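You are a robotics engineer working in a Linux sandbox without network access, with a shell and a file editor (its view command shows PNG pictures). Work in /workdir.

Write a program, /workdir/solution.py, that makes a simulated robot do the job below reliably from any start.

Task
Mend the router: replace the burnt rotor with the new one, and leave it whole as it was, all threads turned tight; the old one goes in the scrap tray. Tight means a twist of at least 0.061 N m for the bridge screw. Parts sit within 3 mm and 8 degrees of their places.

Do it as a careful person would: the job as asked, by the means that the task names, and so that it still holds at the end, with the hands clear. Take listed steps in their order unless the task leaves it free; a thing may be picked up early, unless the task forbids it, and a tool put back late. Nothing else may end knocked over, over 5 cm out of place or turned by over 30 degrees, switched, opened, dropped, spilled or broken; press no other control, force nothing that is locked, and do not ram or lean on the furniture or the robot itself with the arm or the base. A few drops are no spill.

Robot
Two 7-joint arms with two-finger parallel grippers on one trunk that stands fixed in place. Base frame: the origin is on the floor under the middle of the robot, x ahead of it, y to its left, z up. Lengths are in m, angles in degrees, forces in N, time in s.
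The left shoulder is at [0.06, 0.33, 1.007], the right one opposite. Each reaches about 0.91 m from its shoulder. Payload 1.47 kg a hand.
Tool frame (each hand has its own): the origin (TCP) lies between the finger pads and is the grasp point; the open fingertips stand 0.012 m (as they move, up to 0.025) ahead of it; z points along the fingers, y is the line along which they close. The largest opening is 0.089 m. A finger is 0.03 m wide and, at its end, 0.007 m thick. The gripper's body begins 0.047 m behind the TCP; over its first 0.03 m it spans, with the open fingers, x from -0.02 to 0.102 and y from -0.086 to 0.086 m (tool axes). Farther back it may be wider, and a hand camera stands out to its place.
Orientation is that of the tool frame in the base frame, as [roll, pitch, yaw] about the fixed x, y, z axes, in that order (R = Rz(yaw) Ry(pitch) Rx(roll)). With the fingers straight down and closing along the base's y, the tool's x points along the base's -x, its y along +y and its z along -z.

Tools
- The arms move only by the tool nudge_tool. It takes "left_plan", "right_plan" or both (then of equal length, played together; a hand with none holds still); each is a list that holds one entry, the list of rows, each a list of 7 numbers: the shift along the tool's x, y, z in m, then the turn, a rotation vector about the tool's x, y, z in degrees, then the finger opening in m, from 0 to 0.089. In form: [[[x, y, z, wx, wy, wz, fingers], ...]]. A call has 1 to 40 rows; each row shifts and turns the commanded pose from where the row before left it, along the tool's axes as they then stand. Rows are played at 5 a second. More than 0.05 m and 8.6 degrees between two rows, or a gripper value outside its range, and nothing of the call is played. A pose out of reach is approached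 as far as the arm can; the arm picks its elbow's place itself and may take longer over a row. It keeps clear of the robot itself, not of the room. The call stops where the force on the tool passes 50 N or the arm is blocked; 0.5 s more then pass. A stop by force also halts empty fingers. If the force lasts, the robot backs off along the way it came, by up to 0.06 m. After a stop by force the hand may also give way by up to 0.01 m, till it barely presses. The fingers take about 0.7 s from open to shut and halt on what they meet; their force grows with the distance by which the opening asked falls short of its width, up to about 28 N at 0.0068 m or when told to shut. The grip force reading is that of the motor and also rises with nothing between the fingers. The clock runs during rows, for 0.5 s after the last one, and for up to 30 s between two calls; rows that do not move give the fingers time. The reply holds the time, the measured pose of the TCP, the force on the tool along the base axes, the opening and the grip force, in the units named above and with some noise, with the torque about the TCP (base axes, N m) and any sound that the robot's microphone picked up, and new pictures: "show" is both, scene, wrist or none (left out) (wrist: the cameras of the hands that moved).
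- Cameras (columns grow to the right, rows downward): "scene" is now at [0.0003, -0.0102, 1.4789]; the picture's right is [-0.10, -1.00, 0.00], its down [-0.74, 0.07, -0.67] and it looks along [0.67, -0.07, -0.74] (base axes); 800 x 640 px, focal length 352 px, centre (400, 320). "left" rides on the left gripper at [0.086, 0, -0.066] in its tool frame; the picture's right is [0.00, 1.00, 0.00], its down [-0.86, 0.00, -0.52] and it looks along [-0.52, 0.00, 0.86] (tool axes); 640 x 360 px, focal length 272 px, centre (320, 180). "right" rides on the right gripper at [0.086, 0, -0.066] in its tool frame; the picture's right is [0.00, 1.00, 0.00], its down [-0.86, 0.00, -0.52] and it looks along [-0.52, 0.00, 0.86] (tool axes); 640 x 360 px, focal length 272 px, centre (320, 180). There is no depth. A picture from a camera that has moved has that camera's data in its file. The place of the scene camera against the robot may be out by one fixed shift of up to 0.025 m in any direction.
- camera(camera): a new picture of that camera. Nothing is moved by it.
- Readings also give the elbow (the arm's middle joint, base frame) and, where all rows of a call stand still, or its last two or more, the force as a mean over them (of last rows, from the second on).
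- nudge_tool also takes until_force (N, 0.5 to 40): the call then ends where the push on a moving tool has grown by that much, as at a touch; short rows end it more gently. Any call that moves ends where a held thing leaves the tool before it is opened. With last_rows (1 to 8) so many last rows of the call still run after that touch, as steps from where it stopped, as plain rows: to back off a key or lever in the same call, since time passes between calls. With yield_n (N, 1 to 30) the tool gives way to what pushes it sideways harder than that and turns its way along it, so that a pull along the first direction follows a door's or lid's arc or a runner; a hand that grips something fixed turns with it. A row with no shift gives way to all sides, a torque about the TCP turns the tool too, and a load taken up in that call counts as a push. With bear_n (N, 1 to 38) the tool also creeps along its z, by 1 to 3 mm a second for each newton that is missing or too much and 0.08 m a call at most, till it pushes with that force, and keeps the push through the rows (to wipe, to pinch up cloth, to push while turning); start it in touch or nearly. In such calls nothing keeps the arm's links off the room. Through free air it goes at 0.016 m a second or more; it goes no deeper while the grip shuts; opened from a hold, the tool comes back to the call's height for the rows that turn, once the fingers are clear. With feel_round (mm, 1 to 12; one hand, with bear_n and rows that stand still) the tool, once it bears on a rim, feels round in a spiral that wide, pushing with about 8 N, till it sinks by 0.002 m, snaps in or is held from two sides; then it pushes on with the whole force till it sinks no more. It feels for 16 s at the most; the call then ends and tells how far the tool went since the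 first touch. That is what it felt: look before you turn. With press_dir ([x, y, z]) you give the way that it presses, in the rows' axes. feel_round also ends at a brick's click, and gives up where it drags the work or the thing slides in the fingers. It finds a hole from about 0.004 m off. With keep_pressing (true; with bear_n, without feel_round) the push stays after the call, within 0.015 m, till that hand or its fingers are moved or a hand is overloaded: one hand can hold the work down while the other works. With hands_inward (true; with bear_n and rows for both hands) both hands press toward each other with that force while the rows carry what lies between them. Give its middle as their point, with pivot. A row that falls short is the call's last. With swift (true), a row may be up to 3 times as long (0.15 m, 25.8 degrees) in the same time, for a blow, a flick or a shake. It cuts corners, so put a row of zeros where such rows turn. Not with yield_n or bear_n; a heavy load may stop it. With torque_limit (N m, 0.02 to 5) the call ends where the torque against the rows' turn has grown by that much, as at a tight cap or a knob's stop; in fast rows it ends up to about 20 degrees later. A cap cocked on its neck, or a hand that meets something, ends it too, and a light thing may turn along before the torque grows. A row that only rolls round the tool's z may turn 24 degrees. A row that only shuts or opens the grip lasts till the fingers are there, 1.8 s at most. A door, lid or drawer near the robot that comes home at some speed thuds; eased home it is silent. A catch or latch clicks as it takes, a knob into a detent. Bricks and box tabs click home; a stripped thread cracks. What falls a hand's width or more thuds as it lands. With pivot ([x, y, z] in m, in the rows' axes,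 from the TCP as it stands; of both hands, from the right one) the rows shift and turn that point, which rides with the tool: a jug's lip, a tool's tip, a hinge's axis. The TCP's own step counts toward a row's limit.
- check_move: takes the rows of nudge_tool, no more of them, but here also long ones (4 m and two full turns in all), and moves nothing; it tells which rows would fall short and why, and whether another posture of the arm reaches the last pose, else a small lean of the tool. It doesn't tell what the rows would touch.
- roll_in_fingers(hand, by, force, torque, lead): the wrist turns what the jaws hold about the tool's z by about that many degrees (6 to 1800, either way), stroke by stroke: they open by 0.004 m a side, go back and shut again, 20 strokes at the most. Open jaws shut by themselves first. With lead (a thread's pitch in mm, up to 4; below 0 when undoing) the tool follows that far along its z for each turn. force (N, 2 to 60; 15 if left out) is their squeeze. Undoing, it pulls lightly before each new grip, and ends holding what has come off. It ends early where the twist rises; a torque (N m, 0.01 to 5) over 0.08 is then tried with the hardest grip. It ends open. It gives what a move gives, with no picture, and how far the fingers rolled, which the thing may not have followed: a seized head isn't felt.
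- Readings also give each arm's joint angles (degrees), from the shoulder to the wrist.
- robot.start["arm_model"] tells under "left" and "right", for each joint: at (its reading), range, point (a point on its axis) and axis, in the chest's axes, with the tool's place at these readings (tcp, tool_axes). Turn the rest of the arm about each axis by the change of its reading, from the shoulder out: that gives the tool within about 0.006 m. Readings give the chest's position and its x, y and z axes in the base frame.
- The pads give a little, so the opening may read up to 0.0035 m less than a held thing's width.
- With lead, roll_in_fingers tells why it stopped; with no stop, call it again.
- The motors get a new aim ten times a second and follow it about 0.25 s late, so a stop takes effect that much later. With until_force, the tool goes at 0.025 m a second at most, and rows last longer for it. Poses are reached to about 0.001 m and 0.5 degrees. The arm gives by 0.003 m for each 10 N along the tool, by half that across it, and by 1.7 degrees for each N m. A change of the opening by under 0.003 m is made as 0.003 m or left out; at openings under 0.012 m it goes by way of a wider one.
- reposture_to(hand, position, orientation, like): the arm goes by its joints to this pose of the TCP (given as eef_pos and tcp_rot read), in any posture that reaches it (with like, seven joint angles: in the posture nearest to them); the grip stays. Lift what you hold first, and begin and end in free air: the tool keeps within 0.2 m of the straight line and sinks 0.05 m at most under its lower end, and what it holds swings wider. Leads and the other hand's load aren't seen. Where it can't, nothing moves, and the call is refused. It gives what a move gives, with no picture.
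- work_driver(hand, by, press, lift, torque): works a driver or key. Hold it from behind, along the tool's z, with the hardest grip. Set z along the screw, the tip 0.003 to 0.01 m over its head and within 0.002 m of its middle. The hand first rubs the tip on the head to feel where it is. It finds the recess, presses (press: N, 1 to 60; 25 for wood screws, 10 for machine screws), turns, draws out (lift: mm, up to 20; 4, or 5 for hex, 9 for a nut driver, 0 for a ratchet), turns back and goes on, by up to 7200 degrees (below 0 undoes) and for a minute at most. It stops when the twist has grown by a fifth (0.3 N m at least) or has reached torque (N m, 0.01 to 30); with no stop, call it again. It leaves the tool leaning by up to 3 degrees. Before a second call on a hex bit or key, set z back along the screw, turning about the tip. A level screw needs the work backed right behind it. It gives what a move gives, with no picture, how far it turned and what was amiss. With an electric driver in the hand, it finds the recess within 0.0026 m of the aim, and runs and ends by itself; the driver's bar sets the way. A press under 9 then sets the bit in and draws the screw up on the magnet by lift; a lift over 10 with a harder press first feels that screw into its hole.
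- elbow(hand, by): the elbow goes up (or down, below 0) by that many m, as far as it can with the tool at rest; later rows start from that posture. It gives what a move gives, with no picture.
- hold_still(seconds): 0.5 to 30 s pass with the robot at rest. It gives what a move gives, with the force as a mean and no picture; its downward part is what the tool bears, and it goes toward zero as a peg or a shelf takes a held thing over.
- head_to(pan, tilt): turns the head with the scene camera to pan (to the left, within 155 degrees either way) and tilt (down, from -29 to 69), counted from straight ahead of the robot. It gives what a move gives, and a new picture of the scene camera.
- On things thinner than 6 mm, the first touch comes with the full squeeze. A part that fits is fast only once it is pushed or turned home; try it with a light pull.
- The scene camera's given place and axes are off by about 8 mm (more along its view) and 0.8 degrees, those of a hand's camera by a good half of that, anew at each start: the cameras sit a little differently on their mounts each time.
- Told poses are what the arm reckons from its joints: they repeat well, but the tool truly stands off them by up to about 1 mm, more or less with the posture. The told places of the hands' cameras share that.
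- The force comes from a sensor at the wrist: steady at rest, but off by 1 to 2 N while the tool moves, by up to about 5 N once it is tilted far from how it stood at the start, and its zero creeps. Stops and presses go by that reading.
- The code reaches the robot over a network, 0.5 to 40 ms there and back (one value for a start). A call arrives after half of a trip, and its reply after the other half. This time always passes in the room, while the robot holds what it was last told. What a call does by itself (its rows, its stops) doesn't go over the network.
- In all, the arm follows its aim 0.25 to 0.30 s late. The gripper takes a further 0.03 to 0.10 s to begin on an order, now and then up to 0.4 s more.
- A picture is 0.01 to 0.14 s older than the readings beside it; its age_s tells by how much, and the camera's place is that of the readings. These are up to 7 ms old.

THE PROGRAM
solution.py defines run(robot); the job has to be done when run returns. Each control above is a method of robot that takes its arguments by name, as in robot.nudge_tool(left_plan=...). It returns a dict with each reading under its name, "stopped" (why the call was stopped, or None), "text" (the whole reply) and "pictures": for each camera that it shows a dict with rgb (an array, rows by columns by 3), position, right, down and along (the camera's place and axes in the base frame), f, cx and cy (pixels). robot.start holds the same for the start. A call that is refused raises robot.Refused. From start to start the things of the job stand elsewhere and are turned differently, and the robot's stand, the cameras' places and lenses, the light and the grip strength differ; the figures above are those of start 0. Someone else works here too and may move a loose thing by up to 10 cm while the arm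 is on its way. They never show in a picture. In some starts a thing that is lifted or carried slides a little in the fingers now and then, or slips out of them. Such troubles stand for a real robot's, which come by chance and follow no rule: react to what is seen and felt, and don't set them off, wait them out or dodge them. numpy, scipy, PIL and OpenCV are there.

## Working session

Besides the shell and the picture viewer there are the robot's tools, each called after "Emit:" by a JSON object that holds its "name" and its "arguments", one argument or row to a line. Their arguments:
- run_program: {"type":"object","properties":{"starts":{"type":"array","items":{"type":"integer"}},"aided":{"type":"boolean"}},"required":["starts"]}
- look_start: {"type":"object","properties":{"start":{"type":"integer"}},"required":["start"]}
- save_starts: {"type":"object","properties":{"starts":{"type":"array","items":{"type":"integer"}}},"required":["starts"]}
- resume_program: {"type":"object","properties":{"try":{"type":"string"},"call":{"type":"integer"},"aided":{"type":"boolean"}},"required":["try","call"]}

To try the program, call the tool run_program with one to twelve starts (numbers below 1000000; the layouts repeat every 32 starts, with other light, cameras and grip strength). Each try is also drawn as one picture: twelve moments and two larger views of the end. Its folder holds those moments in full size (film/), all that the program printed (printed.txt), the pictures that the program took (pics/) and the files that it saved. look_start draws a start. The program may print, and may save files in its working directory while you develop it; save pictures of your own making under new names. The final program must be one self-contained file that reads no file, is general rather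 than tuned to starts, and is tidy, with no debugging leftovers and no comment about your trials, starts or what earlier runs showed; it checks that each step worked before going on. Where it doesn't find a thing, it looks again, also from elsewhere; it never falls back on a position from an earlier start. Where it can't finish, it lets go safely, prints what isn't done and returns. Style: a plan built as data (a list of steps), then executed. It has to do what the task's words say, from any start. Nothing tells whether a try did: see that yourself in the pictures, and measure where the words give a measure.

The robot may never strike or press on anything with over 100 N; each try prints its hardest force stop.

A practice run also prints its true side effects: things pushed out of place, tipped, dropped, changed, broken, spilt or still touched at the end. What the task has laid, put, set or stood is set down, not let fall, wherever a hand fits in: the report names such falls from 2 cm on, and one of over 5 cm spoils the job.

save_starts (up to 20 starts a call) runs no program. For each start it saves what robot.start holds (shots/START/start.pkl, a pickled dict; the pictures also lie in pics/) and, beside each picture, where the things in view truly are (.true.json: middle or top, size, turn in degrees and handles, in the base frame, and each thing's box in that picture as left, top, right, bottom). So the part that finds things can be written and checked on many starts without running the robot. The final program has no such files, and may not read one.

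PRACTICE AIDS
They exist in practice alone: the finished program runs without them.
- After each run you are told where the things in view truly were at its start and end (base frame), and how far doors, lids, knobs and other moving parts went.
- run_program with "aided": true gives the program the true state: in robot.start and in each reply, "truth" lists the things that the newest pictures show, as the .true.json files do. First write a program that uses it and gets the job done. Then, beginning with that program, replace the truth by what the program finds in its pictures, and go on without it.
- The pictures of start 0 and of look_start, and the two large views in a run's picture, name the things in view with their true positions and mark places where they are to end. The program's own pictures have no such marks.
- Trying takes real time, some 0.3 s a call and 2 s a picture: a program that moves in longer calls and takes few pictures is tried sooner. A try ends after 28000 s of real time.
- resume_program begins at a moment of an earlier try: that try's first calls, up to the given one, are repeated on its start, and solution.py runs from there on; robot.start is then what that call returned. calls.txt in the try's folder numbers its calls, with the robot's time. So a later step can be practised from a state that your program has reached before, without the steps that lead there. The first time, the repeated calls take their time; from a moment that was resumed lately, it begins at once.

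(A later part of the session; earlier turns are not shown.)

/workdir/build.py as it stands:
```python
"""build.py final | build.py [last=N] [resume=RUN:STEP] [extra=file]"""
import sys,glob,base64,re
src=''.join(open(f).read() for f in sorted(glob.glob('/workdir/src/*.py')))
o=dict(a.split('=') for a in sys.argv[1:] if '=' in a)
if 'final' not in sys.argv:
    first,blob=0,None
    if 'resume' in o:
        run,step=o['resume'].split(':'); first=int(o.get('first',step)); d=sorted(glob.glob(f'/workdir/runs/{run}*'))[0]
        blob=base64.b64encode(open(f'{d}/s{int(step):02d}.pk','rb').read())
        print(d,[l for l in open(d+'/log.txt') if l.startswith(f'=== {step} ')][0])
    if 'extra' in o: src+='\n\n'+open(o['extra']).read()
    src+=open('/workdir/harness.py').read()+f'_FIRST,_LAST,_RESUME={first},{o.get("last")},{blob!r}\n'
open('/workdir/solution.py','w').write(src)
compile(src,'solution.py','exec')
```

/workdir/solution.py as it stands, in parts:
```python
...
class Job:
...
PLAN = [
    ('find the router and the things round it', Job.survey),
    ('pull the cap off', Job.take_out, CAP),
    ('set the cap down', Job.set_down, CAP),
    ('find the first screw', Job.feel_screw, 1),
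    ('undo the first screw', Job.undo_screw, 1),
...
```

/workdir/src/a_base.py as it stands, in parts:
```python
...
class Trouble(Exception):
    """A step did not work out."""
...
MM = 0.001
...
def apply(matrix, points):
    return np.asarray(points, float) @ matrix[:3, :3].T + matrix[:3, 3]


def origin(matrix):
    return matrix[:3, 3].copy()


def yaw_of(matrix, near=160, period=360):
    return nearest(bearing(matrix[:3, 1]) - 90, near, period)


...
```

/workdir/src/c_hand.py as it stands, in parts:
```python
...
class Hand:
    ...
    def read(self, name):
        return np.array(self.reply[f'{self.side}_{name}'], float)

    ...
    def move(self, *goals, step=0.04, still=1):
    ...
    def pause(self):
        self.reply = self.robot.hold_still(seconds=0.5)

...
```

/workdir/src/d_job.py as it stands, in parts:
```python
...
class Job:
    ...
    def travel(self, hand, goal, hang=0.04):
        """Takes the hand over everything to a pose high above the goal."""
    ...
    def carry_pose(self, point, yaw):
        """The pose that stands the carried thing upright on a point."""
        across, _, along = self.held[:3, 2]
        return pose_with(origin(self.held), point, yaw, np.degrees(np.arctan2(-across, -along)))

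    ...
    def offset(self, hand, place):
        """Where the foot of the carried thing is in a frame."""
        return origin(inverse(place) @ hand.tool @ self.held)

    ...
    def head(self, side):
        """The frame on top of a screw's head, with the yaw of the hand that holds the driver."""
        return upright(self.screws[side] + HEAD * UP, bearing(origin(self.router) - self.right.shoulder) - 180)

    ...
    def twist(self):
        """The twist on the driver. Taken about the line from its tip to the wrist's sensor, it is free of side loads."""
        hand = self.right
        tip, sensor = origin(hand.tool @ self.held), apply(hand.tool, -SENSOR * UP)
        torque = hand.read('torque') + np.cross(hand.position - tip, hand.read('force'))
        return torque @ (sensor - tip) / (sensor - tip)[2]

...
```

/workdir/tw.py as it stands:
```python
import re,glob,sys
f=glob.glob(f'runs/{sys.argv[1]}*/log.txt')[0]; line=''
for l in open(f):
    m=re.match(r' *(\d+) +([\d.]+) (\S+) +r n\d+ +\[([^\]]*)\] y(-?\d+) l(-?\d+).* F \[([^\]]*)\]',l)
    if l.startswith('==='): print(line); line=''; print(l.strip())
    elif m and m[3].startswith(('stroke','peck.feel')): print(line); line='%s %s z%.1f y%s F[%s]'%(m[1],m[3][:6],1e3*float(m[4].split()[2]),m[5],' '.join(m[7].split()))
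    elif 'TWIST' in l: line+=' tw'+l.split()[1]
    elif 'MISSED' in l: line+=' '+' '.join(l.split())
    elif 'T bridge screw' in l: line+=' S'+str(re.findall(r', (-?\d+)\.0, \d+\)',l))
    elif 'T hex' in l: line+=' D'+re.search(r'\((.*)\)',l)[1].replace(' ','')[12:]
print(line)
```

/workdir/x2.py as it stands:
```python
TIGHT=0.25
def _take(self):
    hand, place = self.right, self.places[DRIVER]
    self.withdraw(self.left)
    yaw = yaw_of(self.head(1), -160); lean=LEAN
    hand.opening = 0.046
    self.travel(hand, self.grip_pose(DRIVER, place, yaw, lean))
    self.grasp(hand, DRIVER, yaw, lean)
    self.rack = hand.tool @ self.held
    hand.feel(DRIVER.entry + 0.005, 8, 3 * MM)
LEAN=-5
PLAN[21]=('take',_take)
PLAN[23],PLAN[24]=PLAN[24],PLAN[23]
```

View /workdir/v/a.jpg

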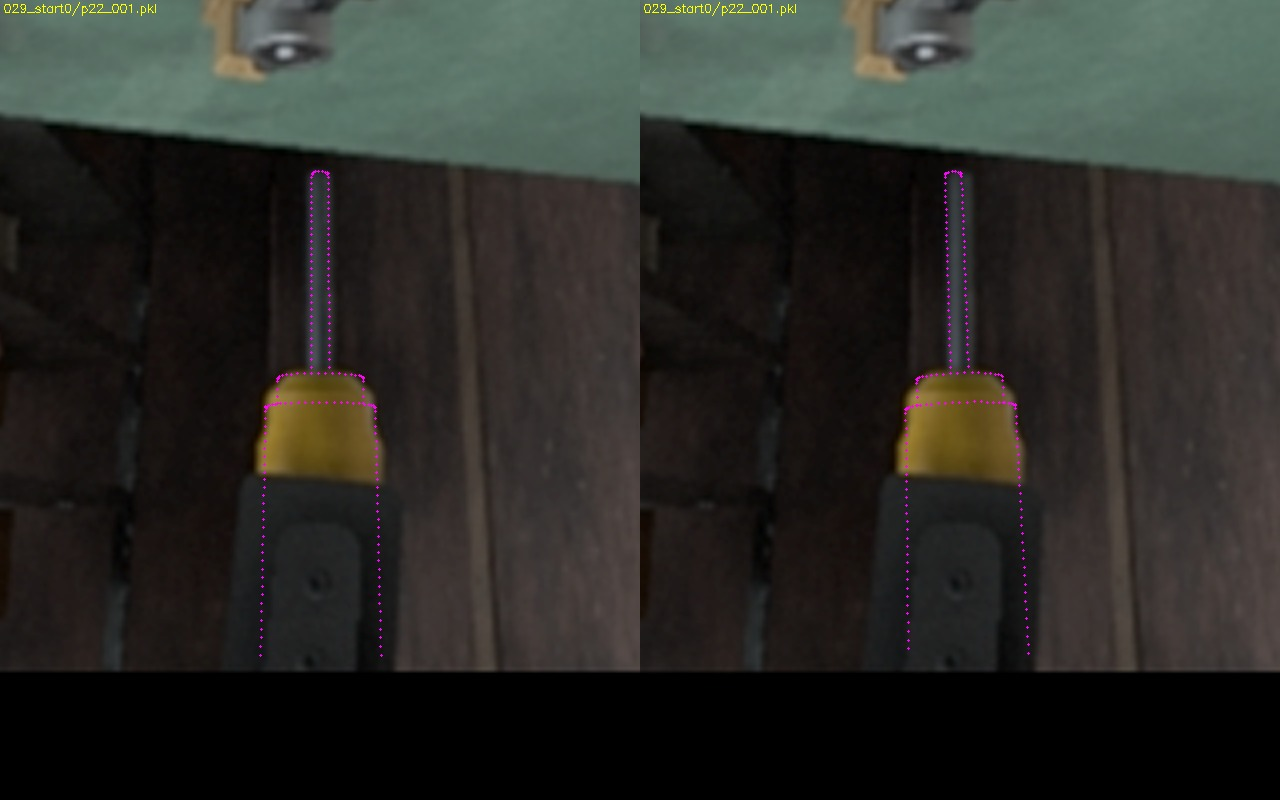

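```bash
cd /workdir && cat >> x2.py <<'E'
def _stroke(self, head):
    hand, yaw = self.right, yaw_of(head, -160)
    spot = apply(head, self.offset(hand, head) * (1, 1, 0)); z0=self.offset(hand, head)[2]
    def stroke(turn):
        nonlocal spot
        push = hand.read('force') - self.unloaded
        spot = np.r_[spot[:2] + 0.12 * MM * push[:2], origin(hand.tool @ self.held)[2] - 0.8 * MM]
        hand.move(self.carry_pose(spot, yaw + turn)); self.twist()
        if self.offset(hand, head)[2] < z0 - 1.2*MM:
            for _ in range(3): hand.pause(); self.twist()
    for turn in range(SWING+6, SWING+130, 6): stroke(turn)
    for turn in range(turn, SWING-40, -6): stroke(turn)
    raise Trouble('done')
Job.stroke=_stroke
SWING=0
PLAN[22]=('go',lambda job: job.travel(job.right, job.carry_pose(origin(job.head(-1)), yaw_of(job.head(1),-160)), 0.092))
E
python build.py resume=026_start0:21 last=26 extra=x2.py
```

```text
/workdir/runs/026_start0 === 21 pick up the cap (call 276, t 820)
```

Emit:
{"name": "resume_program", "arguments": {
  "try": "026_start0",
  "call": 276,
  "aided": true
}}

```text
start 0: the program ran to its end; ended at 924 s after 73 calls; force stops 0; side effects: rt driver is still touched; picture: runs/030_start0/film.png
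truly, at the start (base frame, m): new rotor middle [0.631, 0.18, 0.8], turned 177.0 degrees; router cap middle [0.649, -0.006, 0.856], turned -81.0 degrees; scrap tray inside top [0.553, -0.302, 0.744], turned -63.0 degrees; scrap tray middle [0.553, -0.302, 0.754], turned -63.0 degrees
truly, at the end (base frame, m): new rotor middle [0.649, -0.006, 0.81], turned 177.0 degrees; brush ring middle [0.648, -0.006, 0.835], turned -81.0 degrees; bearing bridge middle [0.648, -0.006, 0.858], turned -81.0 degrees; bridge screw middle [0.645, 0.017, 0.854], turned 135.0 degrees; bridge screw middle [0.652, -0.029, 0.854], turned 130.0 degrees; router cap middle [0.504, 0.074, 0.778], turned -81.0 degrees; burnt rotor middle [0.552, -0.297, 0.762], turned 28.0 degrees; scrap tray inside top [0.553, -0.302, 0.744], turned -63.0 degrees; hex screwdriver middle [0.65, -0.029, 0.919], turned -118.0 degrees; leaflet middle [0.927, 0.133, 0.873], turned -66.0 degrees; scrap tray middle [0.553, -0.302, 0.754], turned -63.0 degrees
!!! step 23 tighten the second screw t 923.9 Trouble('done')
Could not tighten the second screw: done.
end: t 923.9 calls 349 pictures 0
```

```bash
cd /workdir && python tw.py 030 | sed 's/ D,*0\.9[0-9]*,/ D/g' | cut -c1-130; python sl.py 030
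```

```text
 S['129'] D,0.808,-81.0,0
=== 21 take (call 276, t 0)
 D,0.808,-81.0,0 D,0.845,-81.0,0
=== 22 go (call 283, t 845)
 D-81.0,0
=== 23 tighten the second screw (call 284, t 848)
 D-81.0,0
286 peck.f z957.0 y-151 F[0.5 0.3 -0.6] D-81.0,0 D-81.0,0
288 peck.f z956.6 y-151 F[0.4 0.8 -0.7] D-81.0,0 D-81.0,0
290 peck.f z956.4 y-151 F[1.1 0.1 -0.7] D-81.0,0 MISSED [ 0.36 0.03 -0.15] D-81.0,0
292 peck.f z957.0 y-151 F[0.5 0.5 -0.6] D-81.0,0 MISSED [-0.31 -0.97 0.45] D-81.0,0
294 peck.f z957.0 y-151 F[0.5 0.3 -0.5] D-81.0,0 MISSED [ 0.07 -0.5 0.45] D-81.0,0
296 peck.f z957.1 y-151 F[0.5 0.3 -1.] D-81.0,0 MISSED [-0.23 -0.69 0.56] D-81.0,0
298 peck.f z957.4 y-151 F[0.6 0.2 -0.5] D-82.0,0 MISSED [-0.43 0.79 0.86] D-82.0,0
300 peck.f z956.3 y-151 F[0.1 -0.1 -0.8] D-82.0,0
301 stroke z956.6 y-145 F[1. -1. -0.9] D-76.0,0 tw0.011
302 stroke z956.7 y-139 F[0.7 0.1 -0.7] D-70.0,0 tw0.003
303 stroke z956.9 y-133 F[0.9 -1. -0.4] D-64.0,0 tw0.004
304 stroke z956.9 y-127 F[0.4 0. -0.5] D-58.0,0 tw0.008
305 stroke z956.8 y-121 F[0.8 0.1 -0.9] D-52.0,0 tw0.005
306 stroke z956.6 y-115 F[0.8 0. -0.9] S['130'] D-46.0,0 tw0.004
307 stroke z956.5 y-109 F[0.7 -0.2 -1.3] D-40.0,0 tw0.005
308 stroke z956.8 y-103 F[0.7 -0.1 -0.6] D-34.0,0 tw0.007
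309 stroke z956.9 y-97 F[0.7 0.1 -0.5] D-28.0,0 tw0.003
310 stroke z956.8 y-91 F[0.6 0.3 -0.3] D-22.0,0 tw0.011
311 stroke z956.8 y-85 F[1.1 0. -1.2] D-16.0,0 tw-0.001
312 stroke z956.8 y-79 F[0.7 -0.4 -1.1] D-10.0,0 tw0.011
313 stroke z956.6 y-73 F[0.9 -0.3 -1.2] D-4.0,0 tw0.002
314 stroke z956.6 y-67 F[0.1 -0.1 -0.8] D2.0,0 tw0.005
315 stroke z956.6 y-61 F[0.7 0.1 -1.1] D8.0,0 tw-0.000
316 stroke z956.5 y-55 F[0.3 0.3 -1.1] D14.0,0 tw0.004
317 stroke z956.5 y-49 F[0.1 0. -1.] D20.0,0 tw0.008
318 stroke z956.5 y-43 F[0.3 0. -0.8] D26.0,0 tw0.007
319 stroke z956.5 y-37 F[0.1 0. -1.] D32.0,0 tw0.007
320 stroke z956.5 y-31 F[0. 0.4 -0.8] D38.0,0 tw-0.004
321 stroke z956.5 y-25 F[0.4 0.2 -0.6] D44.0,0 tw0.006
322 stroke z956.5 y-25 F[0.2 0.3 -0.8] tw0.007
323 stroke z956.5 y-31 F[0.5 0. -1.] D38.0,0 tw0.006
324 stroke z956.5 y-37 F[0.4 0. -1.4] D32.0,0 tw0.006
325 stroke z956.8 y-43 F[0.4 0.5 -0.8] D26.0,0 tw0.007
326 stroke z956.7 y-49 F[0.5 0.3 -1.3] D20.0,0 tw0.013
327 stroke z956.8 y-55 F[0.4 0.3 -0.8] D14.0,0 tw0.004
328 stroke z956.8 y-61 F[0.5 -0.1 -0.9] D8.0,0 tw0.005
329 stroke z956.8 y-67 F[0.4 0.2 -1.] D2.0,0 tw0.014
330 stroke z956.8 y-73 F[0.5 0.4 -0.8] D-4.0,0 tw0.004
331 stroke z956.8 y-79 F[0.4 0.1 -0.8] D-10.0,0 tw0.004
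332 stroke z956.8 y-85 F[0.6 -0.2 -1.3] D-16.0,0 tw0.003
333 stroke z956.9 y-91 F[0.1 0.2 -0.4] D-22.0,0 tw0.014
334 stroke z956.9 y-97 F[0.4 -0.1 -1.2] D-28.0,0 tw0.004
335 stroke z956.9 y-103 F[0.1 0.2 -0.8] D-34.0,0 tw0.007
336 stroke z956.9 y-109 F[0.1 0. -0.7] D-40.0,0 tw0.007
337 stroke z956.9 y-115 F[0.3 0.5 -1.1] D-46.0,0 tw0.008
338 stroke z956.9 y-121 F[0.3 0. -1.1] D-52.0,0 tw0.006
339 stroke z956.9 y-127 F[0.3 0.1 -1.4] D-58.0,0 tw-0.002
340 stroke z956.9 y-133 F[0.3 0. -0.9] D-64.0,0 tw0.007
341 stroke z957.0 y-139 F[0.2 0.4 -0.7] D-70.0,0 tw0.007
342 stroke z956.9 y-145 F[0.4 0.2 -1.3] D-76.0,0 tw-0.001
343 stroke z956.9 y-151 F[0.3 0. -1.] D-82.0,0 tw0.008
344 stroke z956.9 y-157 F[0.2 0.6 -0.8] D-88.0,0 tw0.002
345 stroke z956.9 y-163 F[0.3 0.3 -0.8] D-94.0,0 tw0.001
346 stroke z957.1 y-169 F[0.3 0.3 -1.2] D-100.0,0 tw0.009
347 stroke z957.2 y-175 F[0.2 0.3 -1.2] D-106.0,0 tw0.011
348 stroke z957.2 y-181 F[0.4 0. -1.] D-112.0,0 tw0.004
349 stroke z957.2 y-187 F[0.2 -0.1 -0.8] D-118.0,0 tw0.010
030_start0 holds 1 last step 23
```

```bash
cd /workdir && ls && cat src/a_base.py && cat src/b_vision.py
```

```text
build.py
cal.py
core.py
d1.py
d2.py
dv.py
dv2.py
dv3.py
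harness.py
lay.py
lg.py
lib.py
m12L.npy
m14L.npy
m17L.npy
m2L.npy
m7L.npy
m8R.npy
m9L.npy
mk.sh
mont.py
old
ov.py
pics
pm.py
runs
shots
sl.py
solution.py
src
start0
t.py
tw.py
v
vis.py
x1.py
x12L.npy
x14L.npy
x17L.npy
x2.py
x2L.npy
x7L.npy
x8R.npy
x9L.npy
"""Mends the router: swaps its burnt rotor for the new one and builds it up again.

The left hand takes the router apart and puts it together; the right hand tightens the bridge
screws with the hex driver. Shapes are in millimetres, everything else in metres and degrees.
A frame is a 4 x 4 matrix; a hand's pose is [x, y, z, yaw, lean].
"""
from dataclasses import dataclass
from itertools import product

import cv2
import numpy as np
from scipy.ndimage import map_coordinates, maximum_filter
from scipy.spatial.transform import Rotation


class Trouble(Exception):
    """A step did not work out."""


class Dropped(Trouble):
    """The held part has left the fingers."""


# ---------------------------------------------------------------- geometry

MM = 0.001
UP = np.array([0.0, 0.0, 1.0])


def heading(yaw):
    return np.array([np.cos(np.radians(yaw)), np.sin(np.radians(yaw)), 0.0])


def bearing(vector):
    return np.degrees(np.arctan2(vector[1], vector[0]))


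def nearest(angle, to, period=360):
    return angle + period * round((to - angle) / period)


def frame(point=(0, 0, 0), turn=(0, 0, 0)):
    """The frame at a point, turned by a rotation vector."""
    matrix = np.eye(4)
    matrix[:3, :3] = cv2.Rodrigues(np.radians(np.array(turn, float)))[0]
    matrix[:3, 3] = point
    return matrix


def upright(point, yaw=0.0):
    return frame(point, yaw * UP)


def apply(matrix, points):
    return np.asarray(points, float) @ matrix[:3, :3].T + matrix[:3, 3]


def origin(matrix):
    return matrix[:3, 3].copy()


def yaw_of(matrix, near=160, period=360):
    return nearest(bearing(matrix[:3, 1]) - 90, near, period)


def inverse(matrix):
    return np.linalg.inv(matrix)


def pose(point, yaw, lean=0.0):
    """Fingers down at lean 0; the camera sits behind the yaw's heading, a lean tips the fingers along it."""
    return np.array([*point, yaw, lean], float)


def raised(goal, height):
    return goal + np.r_[height * UP, 0, 0]


def tool_frame(goal):
    return upright(goal[:3], goal[3]) @ frame(turn=(0, 180 - goal[4], 0))


def pose_with(local, point, yaw, lean=0.0):
    """The pose that brings a point of the tool frame to a point in the room."""
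    return pose(point - apply(tool_frame(pose((0, 0, 0), yaw, lean)), local), yaw, lean)


# ---------------------------------------------------------------- the things

def box(half_x, half_y, bottom, top, x=0, y=0, corner=0.3):
    return corner, x, y, half_x, half_y, bottom, top


def cylinder(radius, bottom, top, x=0, y=0):
    return box(radius, radius, bottom, top, x, y, radius)


def lifted(shape, height):
    return [(*solid[:5], solid[5] + height, solid[6] + height) for solid in shape]


def circle(radius, count=8):
    return [radius * heading(360 * i / count)[:2] for i in range(count)]


MIDDLE = [(0, 0)]
BOTH = (-1, 1)


@dataclass(eq=False)
class Thing:
    """Its frame has the origin at its foot, and y along the line on which the fingers close on it."""
    name: str
    shape: list
    marks: list          # (colour, weight, height, spots): what it looks like from afar
    radius: float
    period: int = 0      # turn after which it looks the same; 0 if it is round
    seat: float = 0.0    # height of its foot over the bench when it is in its place
    grip: float = 0.0    # height of the grip over its foot
    depth: float = 0.0   # how far ahead of the TCP the pads take it
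    width: float = 0.0
    entry: float = 0.0   # height over its seat from which on it can catch
    guided: float = 0.0  # height over its seat under which it is guided, and may be pushed

    @property
    def height(self):
        return max(solid[6] for solid in self.shape) * MM


SCREW_SPAN = 0.023
BASE = ([box(61.7, 50, 0, 7.2, corner=5), cylinder(41, 7.2, 30.3), cylinder(32.9, 30.3, 78)]
        + [cylinder(4.1, 7.7, 8.7, 52 * i, 40 * j) for i in BOTH for j in BOTH])
HOUSING = BASE + [cylinder(29.1, 78, 83)] + [cylinder(5.1, 83, 112, 23 * i) for i in BOTH]
ROTOR_SHAPE = [cylinder(3.9, 0, 119), cylinder(12, 18, 29), cylinder(17.1, 29, 67), cylinder(13.7, 67, 69),
               cylinder(11.3, 83, 99.3)]

CAP = Thing('cap', [cylinder(32.9, 0.6, 51.5), cylinder(30, 51.5, 57.7), cylinder(20, 57.7, 73.6)],
            [('green', 1, 20, circle(24)), ('green', 1, 60, circle(14)), ('green', -1, 40, circle(70))],
            radius=0.034, seat=0.078, grip=0.038, depth=0.010, width=0.066, entry=0.052, guided=0.02)
BRIDGE = Thing('bridge', [box(28.1, 9.2, 6, 13.3, corner=6), cylinder(11.9, 6, 22.4), cylinder(9.4, 22.4, 22.4),
                          cylinder(4.3, 22.4, 22.4)],
               [('grey', 1, 22, circle(8)), ('bench', -1, 13, [(x, y) for x in (-24, -16, 16, 24) for y in (-5, 5)]),
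                ('bench', 1, 8, circle(48))],
               radius=0.03, period=180, seat=0.107, grip=0.018, depth=0.021, width=0.024, entry=0.018)
RING = Thing('brush ring', [cylinder(28.9, 0, 9.5), cylinder(14.7, 9.5, 9.5)]
             + [box(5.9, 7.1, 9.5, 22.2, 0, 21 * i) for i in BOTH],
             [('grey', 1, 9, [(15 * i, 15 * j) for i in BOTH for j in BOTH]), ('brass', 1, 21, [(0, -21), (0, 21)]),
              ('bench', 0.5, 5, circle(50))],
             radius=0.03, period=180, seat=0.084, grip=0.016, depth=0.0145, width=0.056, entry=0.028, guided=0.0255)
NEW_ROTOR = Thing('new rotor', ROTOR_SHAPE,
                  [('copper', 1, 73, circle(5, 4)), ('copper', 1, 92, circle(5, 4)), ('copper', -1, 85, circle(40)),
                   ('copper', -0.5, 10, circle(20))],
                  radius=0.018, seat=0.010, grip=0.091, depth=0.017, width=0.0228, entry=0.074, guided=0.06)
OLD_ROTOR = Thing('burnt rotor', ROTOR_SHAPE, [('black', 1, 50, circle(8)), ('black', 1, 90, MIDDLE)],
                  radius=0.018, seat=0.010, grip=0.091, depth=0.017, width=0.0228, entry=0.074)
DRIVER = Thing('driver', [cylinder(2, 0, 46), cylinder(9.5, 46, 52), cylinder(12, 52, 107.5)],
               [('yellow', 1, 60, circle(5, 4)), ('yellow', 1, 100, circle(5, 4)), ('yellow', -1, 80, circle(35))],
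               radius=0.014, seat=0.014, grip=0.084, depth=0.008, width=0.026, entry=0.032, guided=0.02)
TRAY = Thing('scrap tray', [box(84, 44, 0, 28, corner=6)],
             [('red', 1, 16, [(x, y) for x in range(-72, 73, 24) for y in (-32, 0, 32)]),
              ('red', -1, 16, [(x, 62 * i) for x in (-60, 0, 60) for i in BOTH] + [(-102, 0), (102, 0)])],
             radius=0.095, period=180)
BODY = Thing('housing', HOUSING, [], radius=0.045)
ROUTER = Thing('router', BASE + lifted(CAP.shape, CAP.seat / MM),
               [('green', 1, 115, circle(18)), ('blue', 1, 7, [(x * i, 36 * j) for x in (44, 54) for i in BOTH for j in BOTH]),
                ('blue', -0.5, 7, [(x, 62 * j) for x in (-45, 45) for j in BOTH]), ('green', -1, 115, circle(70))],
               radius=0.045, period=180)

# Middle and spread of log(red / green), log(blue / green) and log(green), counted from the bench's.
COLOURS = {
    'bench': ((0, 0, 0), (0.08, 0.07, 0.7)),
    'green': ((-0.03, -0.5, 0), (0.13, 0.2, 0.9)),
    'blue': ((-0.03, 0.32, -0.35), (0.13, 0.12, 0.7)),
    'red': ((1.1, 0.04, -0.75), (0.35, 0.17, 0.9)),
    'copper': ((0.65, -0.42, -0.4), (0.22, 0.2, 0.9)),
    'brass': ((0.48, -0.58, -0.1), (0.17, 0.2, 0.8)),
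    'yellow': ((0.52, -1.2, -0.1), (0.25, 0.4, 0.9)),
    'grey': ((0.21, 0.1, 0.2), (0.09, 0.11, 0.7)),
    'black': ((0.25, 0.05, -1.3), (0.25, 0.25, 0.6)),
}


# ---------------------------------------------------------------- seeing

def hidden(shape, points, eye, skin=0.2):
    """Which points the shape hides from the eye, all in the shape's frame."""
    rays = eye - points + 1e-9
    out = np.zeros(len(points), bool)
    for corner, x, y, half_x, half_y, bottom, top in shape:
        if top > bottom:
            starts = points - (x, y, (bottom + top) / 2)
            half = np.array([half_x, half_y, (top - bottom) / 2]) - skin
            near, far = np.sort([(-half - starts) / rays, (half - starts) / rays], axis=0)
            near, far = np.maximum(near.max(1), 0), far.min(1)
            hit = near < far
            probes = starts[hit, :2] + np.linspace(near[hit], far[hit], 12)[..., None] * rays[hit, :2]
            beyond = np.maximum(np.abs(probes) - (half_x - corner, half_y - corner), 0)
            out[hit] |= np.linalg.norm(beyond, axis=2).min(0) < corner - skin
    return out


def outline(shape, eye, gap=1.5):
    """Points and tangents of the shape's edges that the eye sees, in the shape's frame."""
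    angles = (np.arange(65) + 0.5) * np.pi / 32
    normals = np.c_[np.cos(angles), np.sin(angles)]
    lines = []
    for corner, x, y, half_x, half_y, bottom, top in shape:
        rim = (x, y) + np.sign(normals) * (half_x - corner, half_y - corner) + corner * normals
        front = ((eye[:2] - rim) * normals).sum(1) > 0
        sides = ((rim[1:] + rim[:-1]) / 2)[front[1:] != front[:-1]]
        run = np.r_[0, np.linalg.norm(np.diff(rim, axis=0), axis=1).cumsum()]
        marks = np.linspace(0, run[-1], max(16, int(run[-1] / gap)))
        rim = np.c_[np.interp(marks, run, rim[:, 0]), np.interp(marks, run, rim[:, 1])]
        lines += [np.c_[rim, np.full(len(rim), z)] for z in {bottom, top}]
        lines += [np.linspace((*side, bottom), (*side, top), int((top - bottom) / gap) + 1) for side in sides]
    points = np.vstack([(line[1:] + line[:-1]) / 2 for line in lines])
    tangents = np.vstack([line[1:] - line[:-1] for line in lines])
    seen = ~hidden(shape, points, eye)
    return points[seen], tangents[seen]


def sample(image, pixels):
    """The image's channels at the pixels; NaN outside it."""
    spots = pixels.reshape(-1, 2)[:, ::-1].T
    channels = [map_coordinates(image[..., c], spots, order=1, cval=np.nan) for c in range(image.shape[2])]
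    return np.stack(channels, -1).reshape(*pixels.shape[:-1], image.shape[2])


class Picture:
    """A hand camera's picture. The mount is the camera's true frame in its told one, shared by its pictures."""

    def __init__(self, shot, mount, screens):
        self.rgb, self.mount, self.screens = shot['rgb'], mount, screens
        self.told = frame(shot['position'])
        self.told[:3, :3] = Rotation.from_matrix(np.array([shot['right'], shot['down'], shot['along']]).T).as_matrix()
        self.focal, self.middle = shot['f'], np.array([shot['cx'], shot['cy']]) - 0.5
        rgb = self.rgb.astype(np.float32)
        self.smooth = cv2.GaussianBlur(np.sqrt(rgb + 4), (0, 0), 0.7)
        dx, dy = (cv2.Sobel(cv2.GaussianBlur(self.smooth, (0, 0), 0.8), -1, *order) / 8 for order in ((1, 0), (0, 1)))
        xx, yy, xy = (dx * dx).sum(2), (dy * dy).sum(2), (dx * dy).sum(2)
        self.grain = np.dstack([xx - yy, 2 * xy]) / (xx + yy + 0.06)[..., None]
        red, green, blue = cv2.split(np.log(cv2.GaussianBlur(rgb, (0, 0), 0.8) + 6))
        tint = np.dstack([red - green, blue - green, green])
        bench = (tint[..., 0] < -0.1) & (np.abs(tint[..., 1] + 0.15) < 0.25)
        self.tint = tint - (np.median(tint[bench], 0) if bench.any() else (-0.2, -0.15, 5))

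    @property
    def eye(self):
        return origin(self.told @ self.mount)

    def project(self, points, mount=None):
        local = apply(inverse(self.told @ (self.mount if mount is None else mount)), points)
        return local[:, :2] / np.maximum(local[:, 2:], MM) * self.focal + self.middle

    def shows(self, points):
        """Which points lie in the picture and behind nothing that is known."""
        pixels = self.project(points)
        shown = ((pixels > 3) & (pixels < np.array(self.rgb.shape[1::-1]) - 4)).all(1)
        for shape, place in self.screens:
            local = inverse(place)
            shown[shown] = ~hidden(shape, apply(local, points[shown]) / MM, apply(local, self.eye) / MM)
        return shown

    def likeness(self, colour, points):
        """How well the points' pixels have the colour, from 0 to 1; NaN where they are not shown."""
        middle, spread = COLOURS[colour]
        off = (((sample(self.tint, self.project(points)) - middle) / spread) ** 2).sum(1)
        return np.where(self.shows(points), np.exp(-off ** 2 / 8), np.nan)

    def contour(self, shape, place):
        """The shape's visible edge points (m, in its frame), with their pixels and normals."""
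        points, tangents = outline(shape, apply(inverse(place), self.eye) / MM)
        shown = self.shows(apply(place, points * MM))
        points, tangents = points[shown] * MM, tangents[shown] * MM
        pixels = self.project(apply(place, points))
        along = self.project(apply(place, points + 0.1 * tangents)) - pixels
        return points, pixels, along[:, ::-1] * (1, -1) / (np.linalg.norm(along, axis=1, keepdims=True) + 1e-9)

    def best_shift(self, pixels, normals, reach):
        """The shift of a contour that lays it best on the picture's edges, and the support that it has there."""
        shifts = np.array(list(product(range(-reach, reach + 1), repeat=2)))
        stride = len(pixels) // 400 + 1
        spots = np.round(pixels[::stride]).astype(int) + shifts[:, None]
        spots = np.clip(spots, 0, np.array(self.rgb.shape[1::-1]) - 1)
        nx, ny = normals[::stride].T
        support = np.einsum('spc,pc->s', self.grain[spots[..., 1], spots[..., 0]], np.c_[nx * nx - ny * ny, 2 * nx * ny])
        return shifts[support.argmax()], support.max() * stride

    def nearest_edges(self, pixels, normals, reach):
        """For each contour pixel the edge next to it along its normal, and a weight for that edge's strength."""
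        steps = np.arange(-reach - 1, reach + 1.1, 0.5)
        profile = sample(self.smooth, pixels[:, None] + steps[:, None] * normals[:, None])
        slope = np.nan_to_num(np.linalg.norm(profile[:, 2:] - profile[:, :-2], axis=2))
        steps, before, top, after = steps[2:-2], slope[:, :-2], slope[:, 1:-1], slope[:, 2:]
        peaks = np.where((top > before) & (top >= after), top, 0)
        best = np.arange(len(peaks)), (np.sqrt(peaks) * np.exp(-(steps / reach) ** 2)).argmax(1)
        offset = steps[best[1]] + 0.25 * (after - before)[best] / np.maximum((2 * top - before - after)[best], 1e-6)
        return pixels + np.clip(offset, -reach, reach)[:, None] * normals, np.clip(peaks[best] / 0.6 - 0.3, 0, 1)


def support(shape, place, pictures, reach=0):
    """The share of the shape's visible contour that lies on edges of the pictures."""
    contours = [(picture, *picture.contour(shape, place)[1:]) for picture in pictures]
    found = sum(picture.best_shift(pixels, normals, reach)[1] for picture, pixels, normals in contours)
    return found / (sum(len(pixels) for _, pixels, _ in contours) + 30)


def fit(shape, place, pictures, slack, reach=8, pivot=0.0, mount_slack=(0,) * 6):
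    """Lays a shape's contour on the pictures' edges and returns its frame.

    slack is how far it may be off along (mm) and about (degrees) its own axes, at the height pivot.
    With mount_slack the camera's mount is put right, too.
    """
    slack = np.r_[slack, mount_slack]
    mount, first_mount = pictures[0].mount, pictures[0].mount.copy()
    free = np.eye(12)[slack > 0] * slack

    def frames(change):
        x = change @ free
        return (place @ frame(x[:3] * MM + pivot * UP, x[3:6]) @ frame(-pivot * UP),
                first_mount @ frame(x[6:9] * MM, x[9:]))

    def misses(change):
        moved, mounted = frames(change)
        return np.concatenate([((picture.project(apply(moved, points), mounted) - edges) * normals).sum(1) * weights
                               for picture, points, normals, edges, weights in matches])

    change = np.zeros(len(free))
    for wide, narrow in ((reach, 4), (reach // 2, 3), (0, 3), (0, 2), (0, 2)):
        matches = []
        for picture in pictures:
            points, pixels, normals = picture.contour(shape, frames(change)[0])
            shift = picture.best_shift(pixels, normals, wide)[0]
            matches.append((picture, points, normals, *picture.nearest_edges(pixels + shift, normals, narrow)))
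        miss = misses(change)
        slopes = np.array([(misses(change + 1e-3 * unit) - miss) / 1e-3 for unit in np.eye(len(free))]).T
        step = np.zeros(len(free))
        for scale in (wide + narrow, narrow, *[narrow / 5] * 5):
            weighted = slopes.T * 0.5 / (1 + ((miss + slopes @ step) / scale) ** 2)
            step = -np.linalg.solve(weighted @ slopes + np.eye(len(free)), weighted @ miss + change)
        change = change + step
        mount[:] = frames(change)[1]
    return frames(change)[0]


CELL = 0.004
STANDING = (10, 10, 0, 0, 0, 10)


def colour_map(colour, pictures, grid):
    """How well the pictures agree on a colour at each point of a grid."""
    seen = np.array([picture.likeness(colour, grid.reshape(-1, 3)) for picture in pictures])
    return (np.nansum(seen, 0) / (np.isfinite(seen).sum(0) + 0.3)).reshape(grid.shape[:2])


def bench_grid(middle, half):
    ticks = np.arange(-half, half, CELL)
    return np.stack(np.meshgrid(ticks, ticks, [0.0], indexing='ij'), -1)[:, :, 0] + middle


def find(thing, pictures, middle, half, slack=STANDING, reach=8):
    """The frame of a thing that stands within half of middle, by its colours and then its edges; or None."""
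    grid = bench_grid(middle, half + 0.1)
    layers = [colour_map(colour, pictures, grid + height * MM * UP) for colour, _, height, _ in thing.marks]
    yaws = np.arange(0, thing.period or 1, 7.5)
    scores = np.zeros((len(yaws), *grid.shape[:2]))
    for score, yaw in zip(scores, yaws):
        for layer, (_, weight, _, spots) in zip(layers, thing.marks):
            for spot in spots:
                cells = np.round(apply(upright((0, 0, 0), yaw), (*spot, 0))[:2] * MM / CELL).astype(int)
                score += weight / len(spots) * np.roll(layer, -cells, (0, 1))
    best = scores.max(0) / sum(max(mark[1], 0) for mark in thing.marks)
    best[np.abs(grid - middle).max(2) > half] = 0
    peaks = np.argwhere((best == maximum_filter(best, 9)) & (best > max(0.25, 0.6 * best.max())))
    found = []
    for i, j in sorted(peaks, key=lambda cell: -best[tuple(cell)])[:4]:
        guesses = [upright(grid[i, j], yaw) for yaw in yaws]
        guess = max(guesses, key=lambda place: support(thing.shape, place, pictures, reach))
        place = fit(thing.shape, guess, pictures, slack, reach)
        found.append((best[i, j], support(thing.shape, place, pictures, reach // 2), place))
    found = [entry for entry in found if entry[1] > 0.2]
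    return max(found, key=lambda entry: entry[0] * entry[1])[2] if found else None
```

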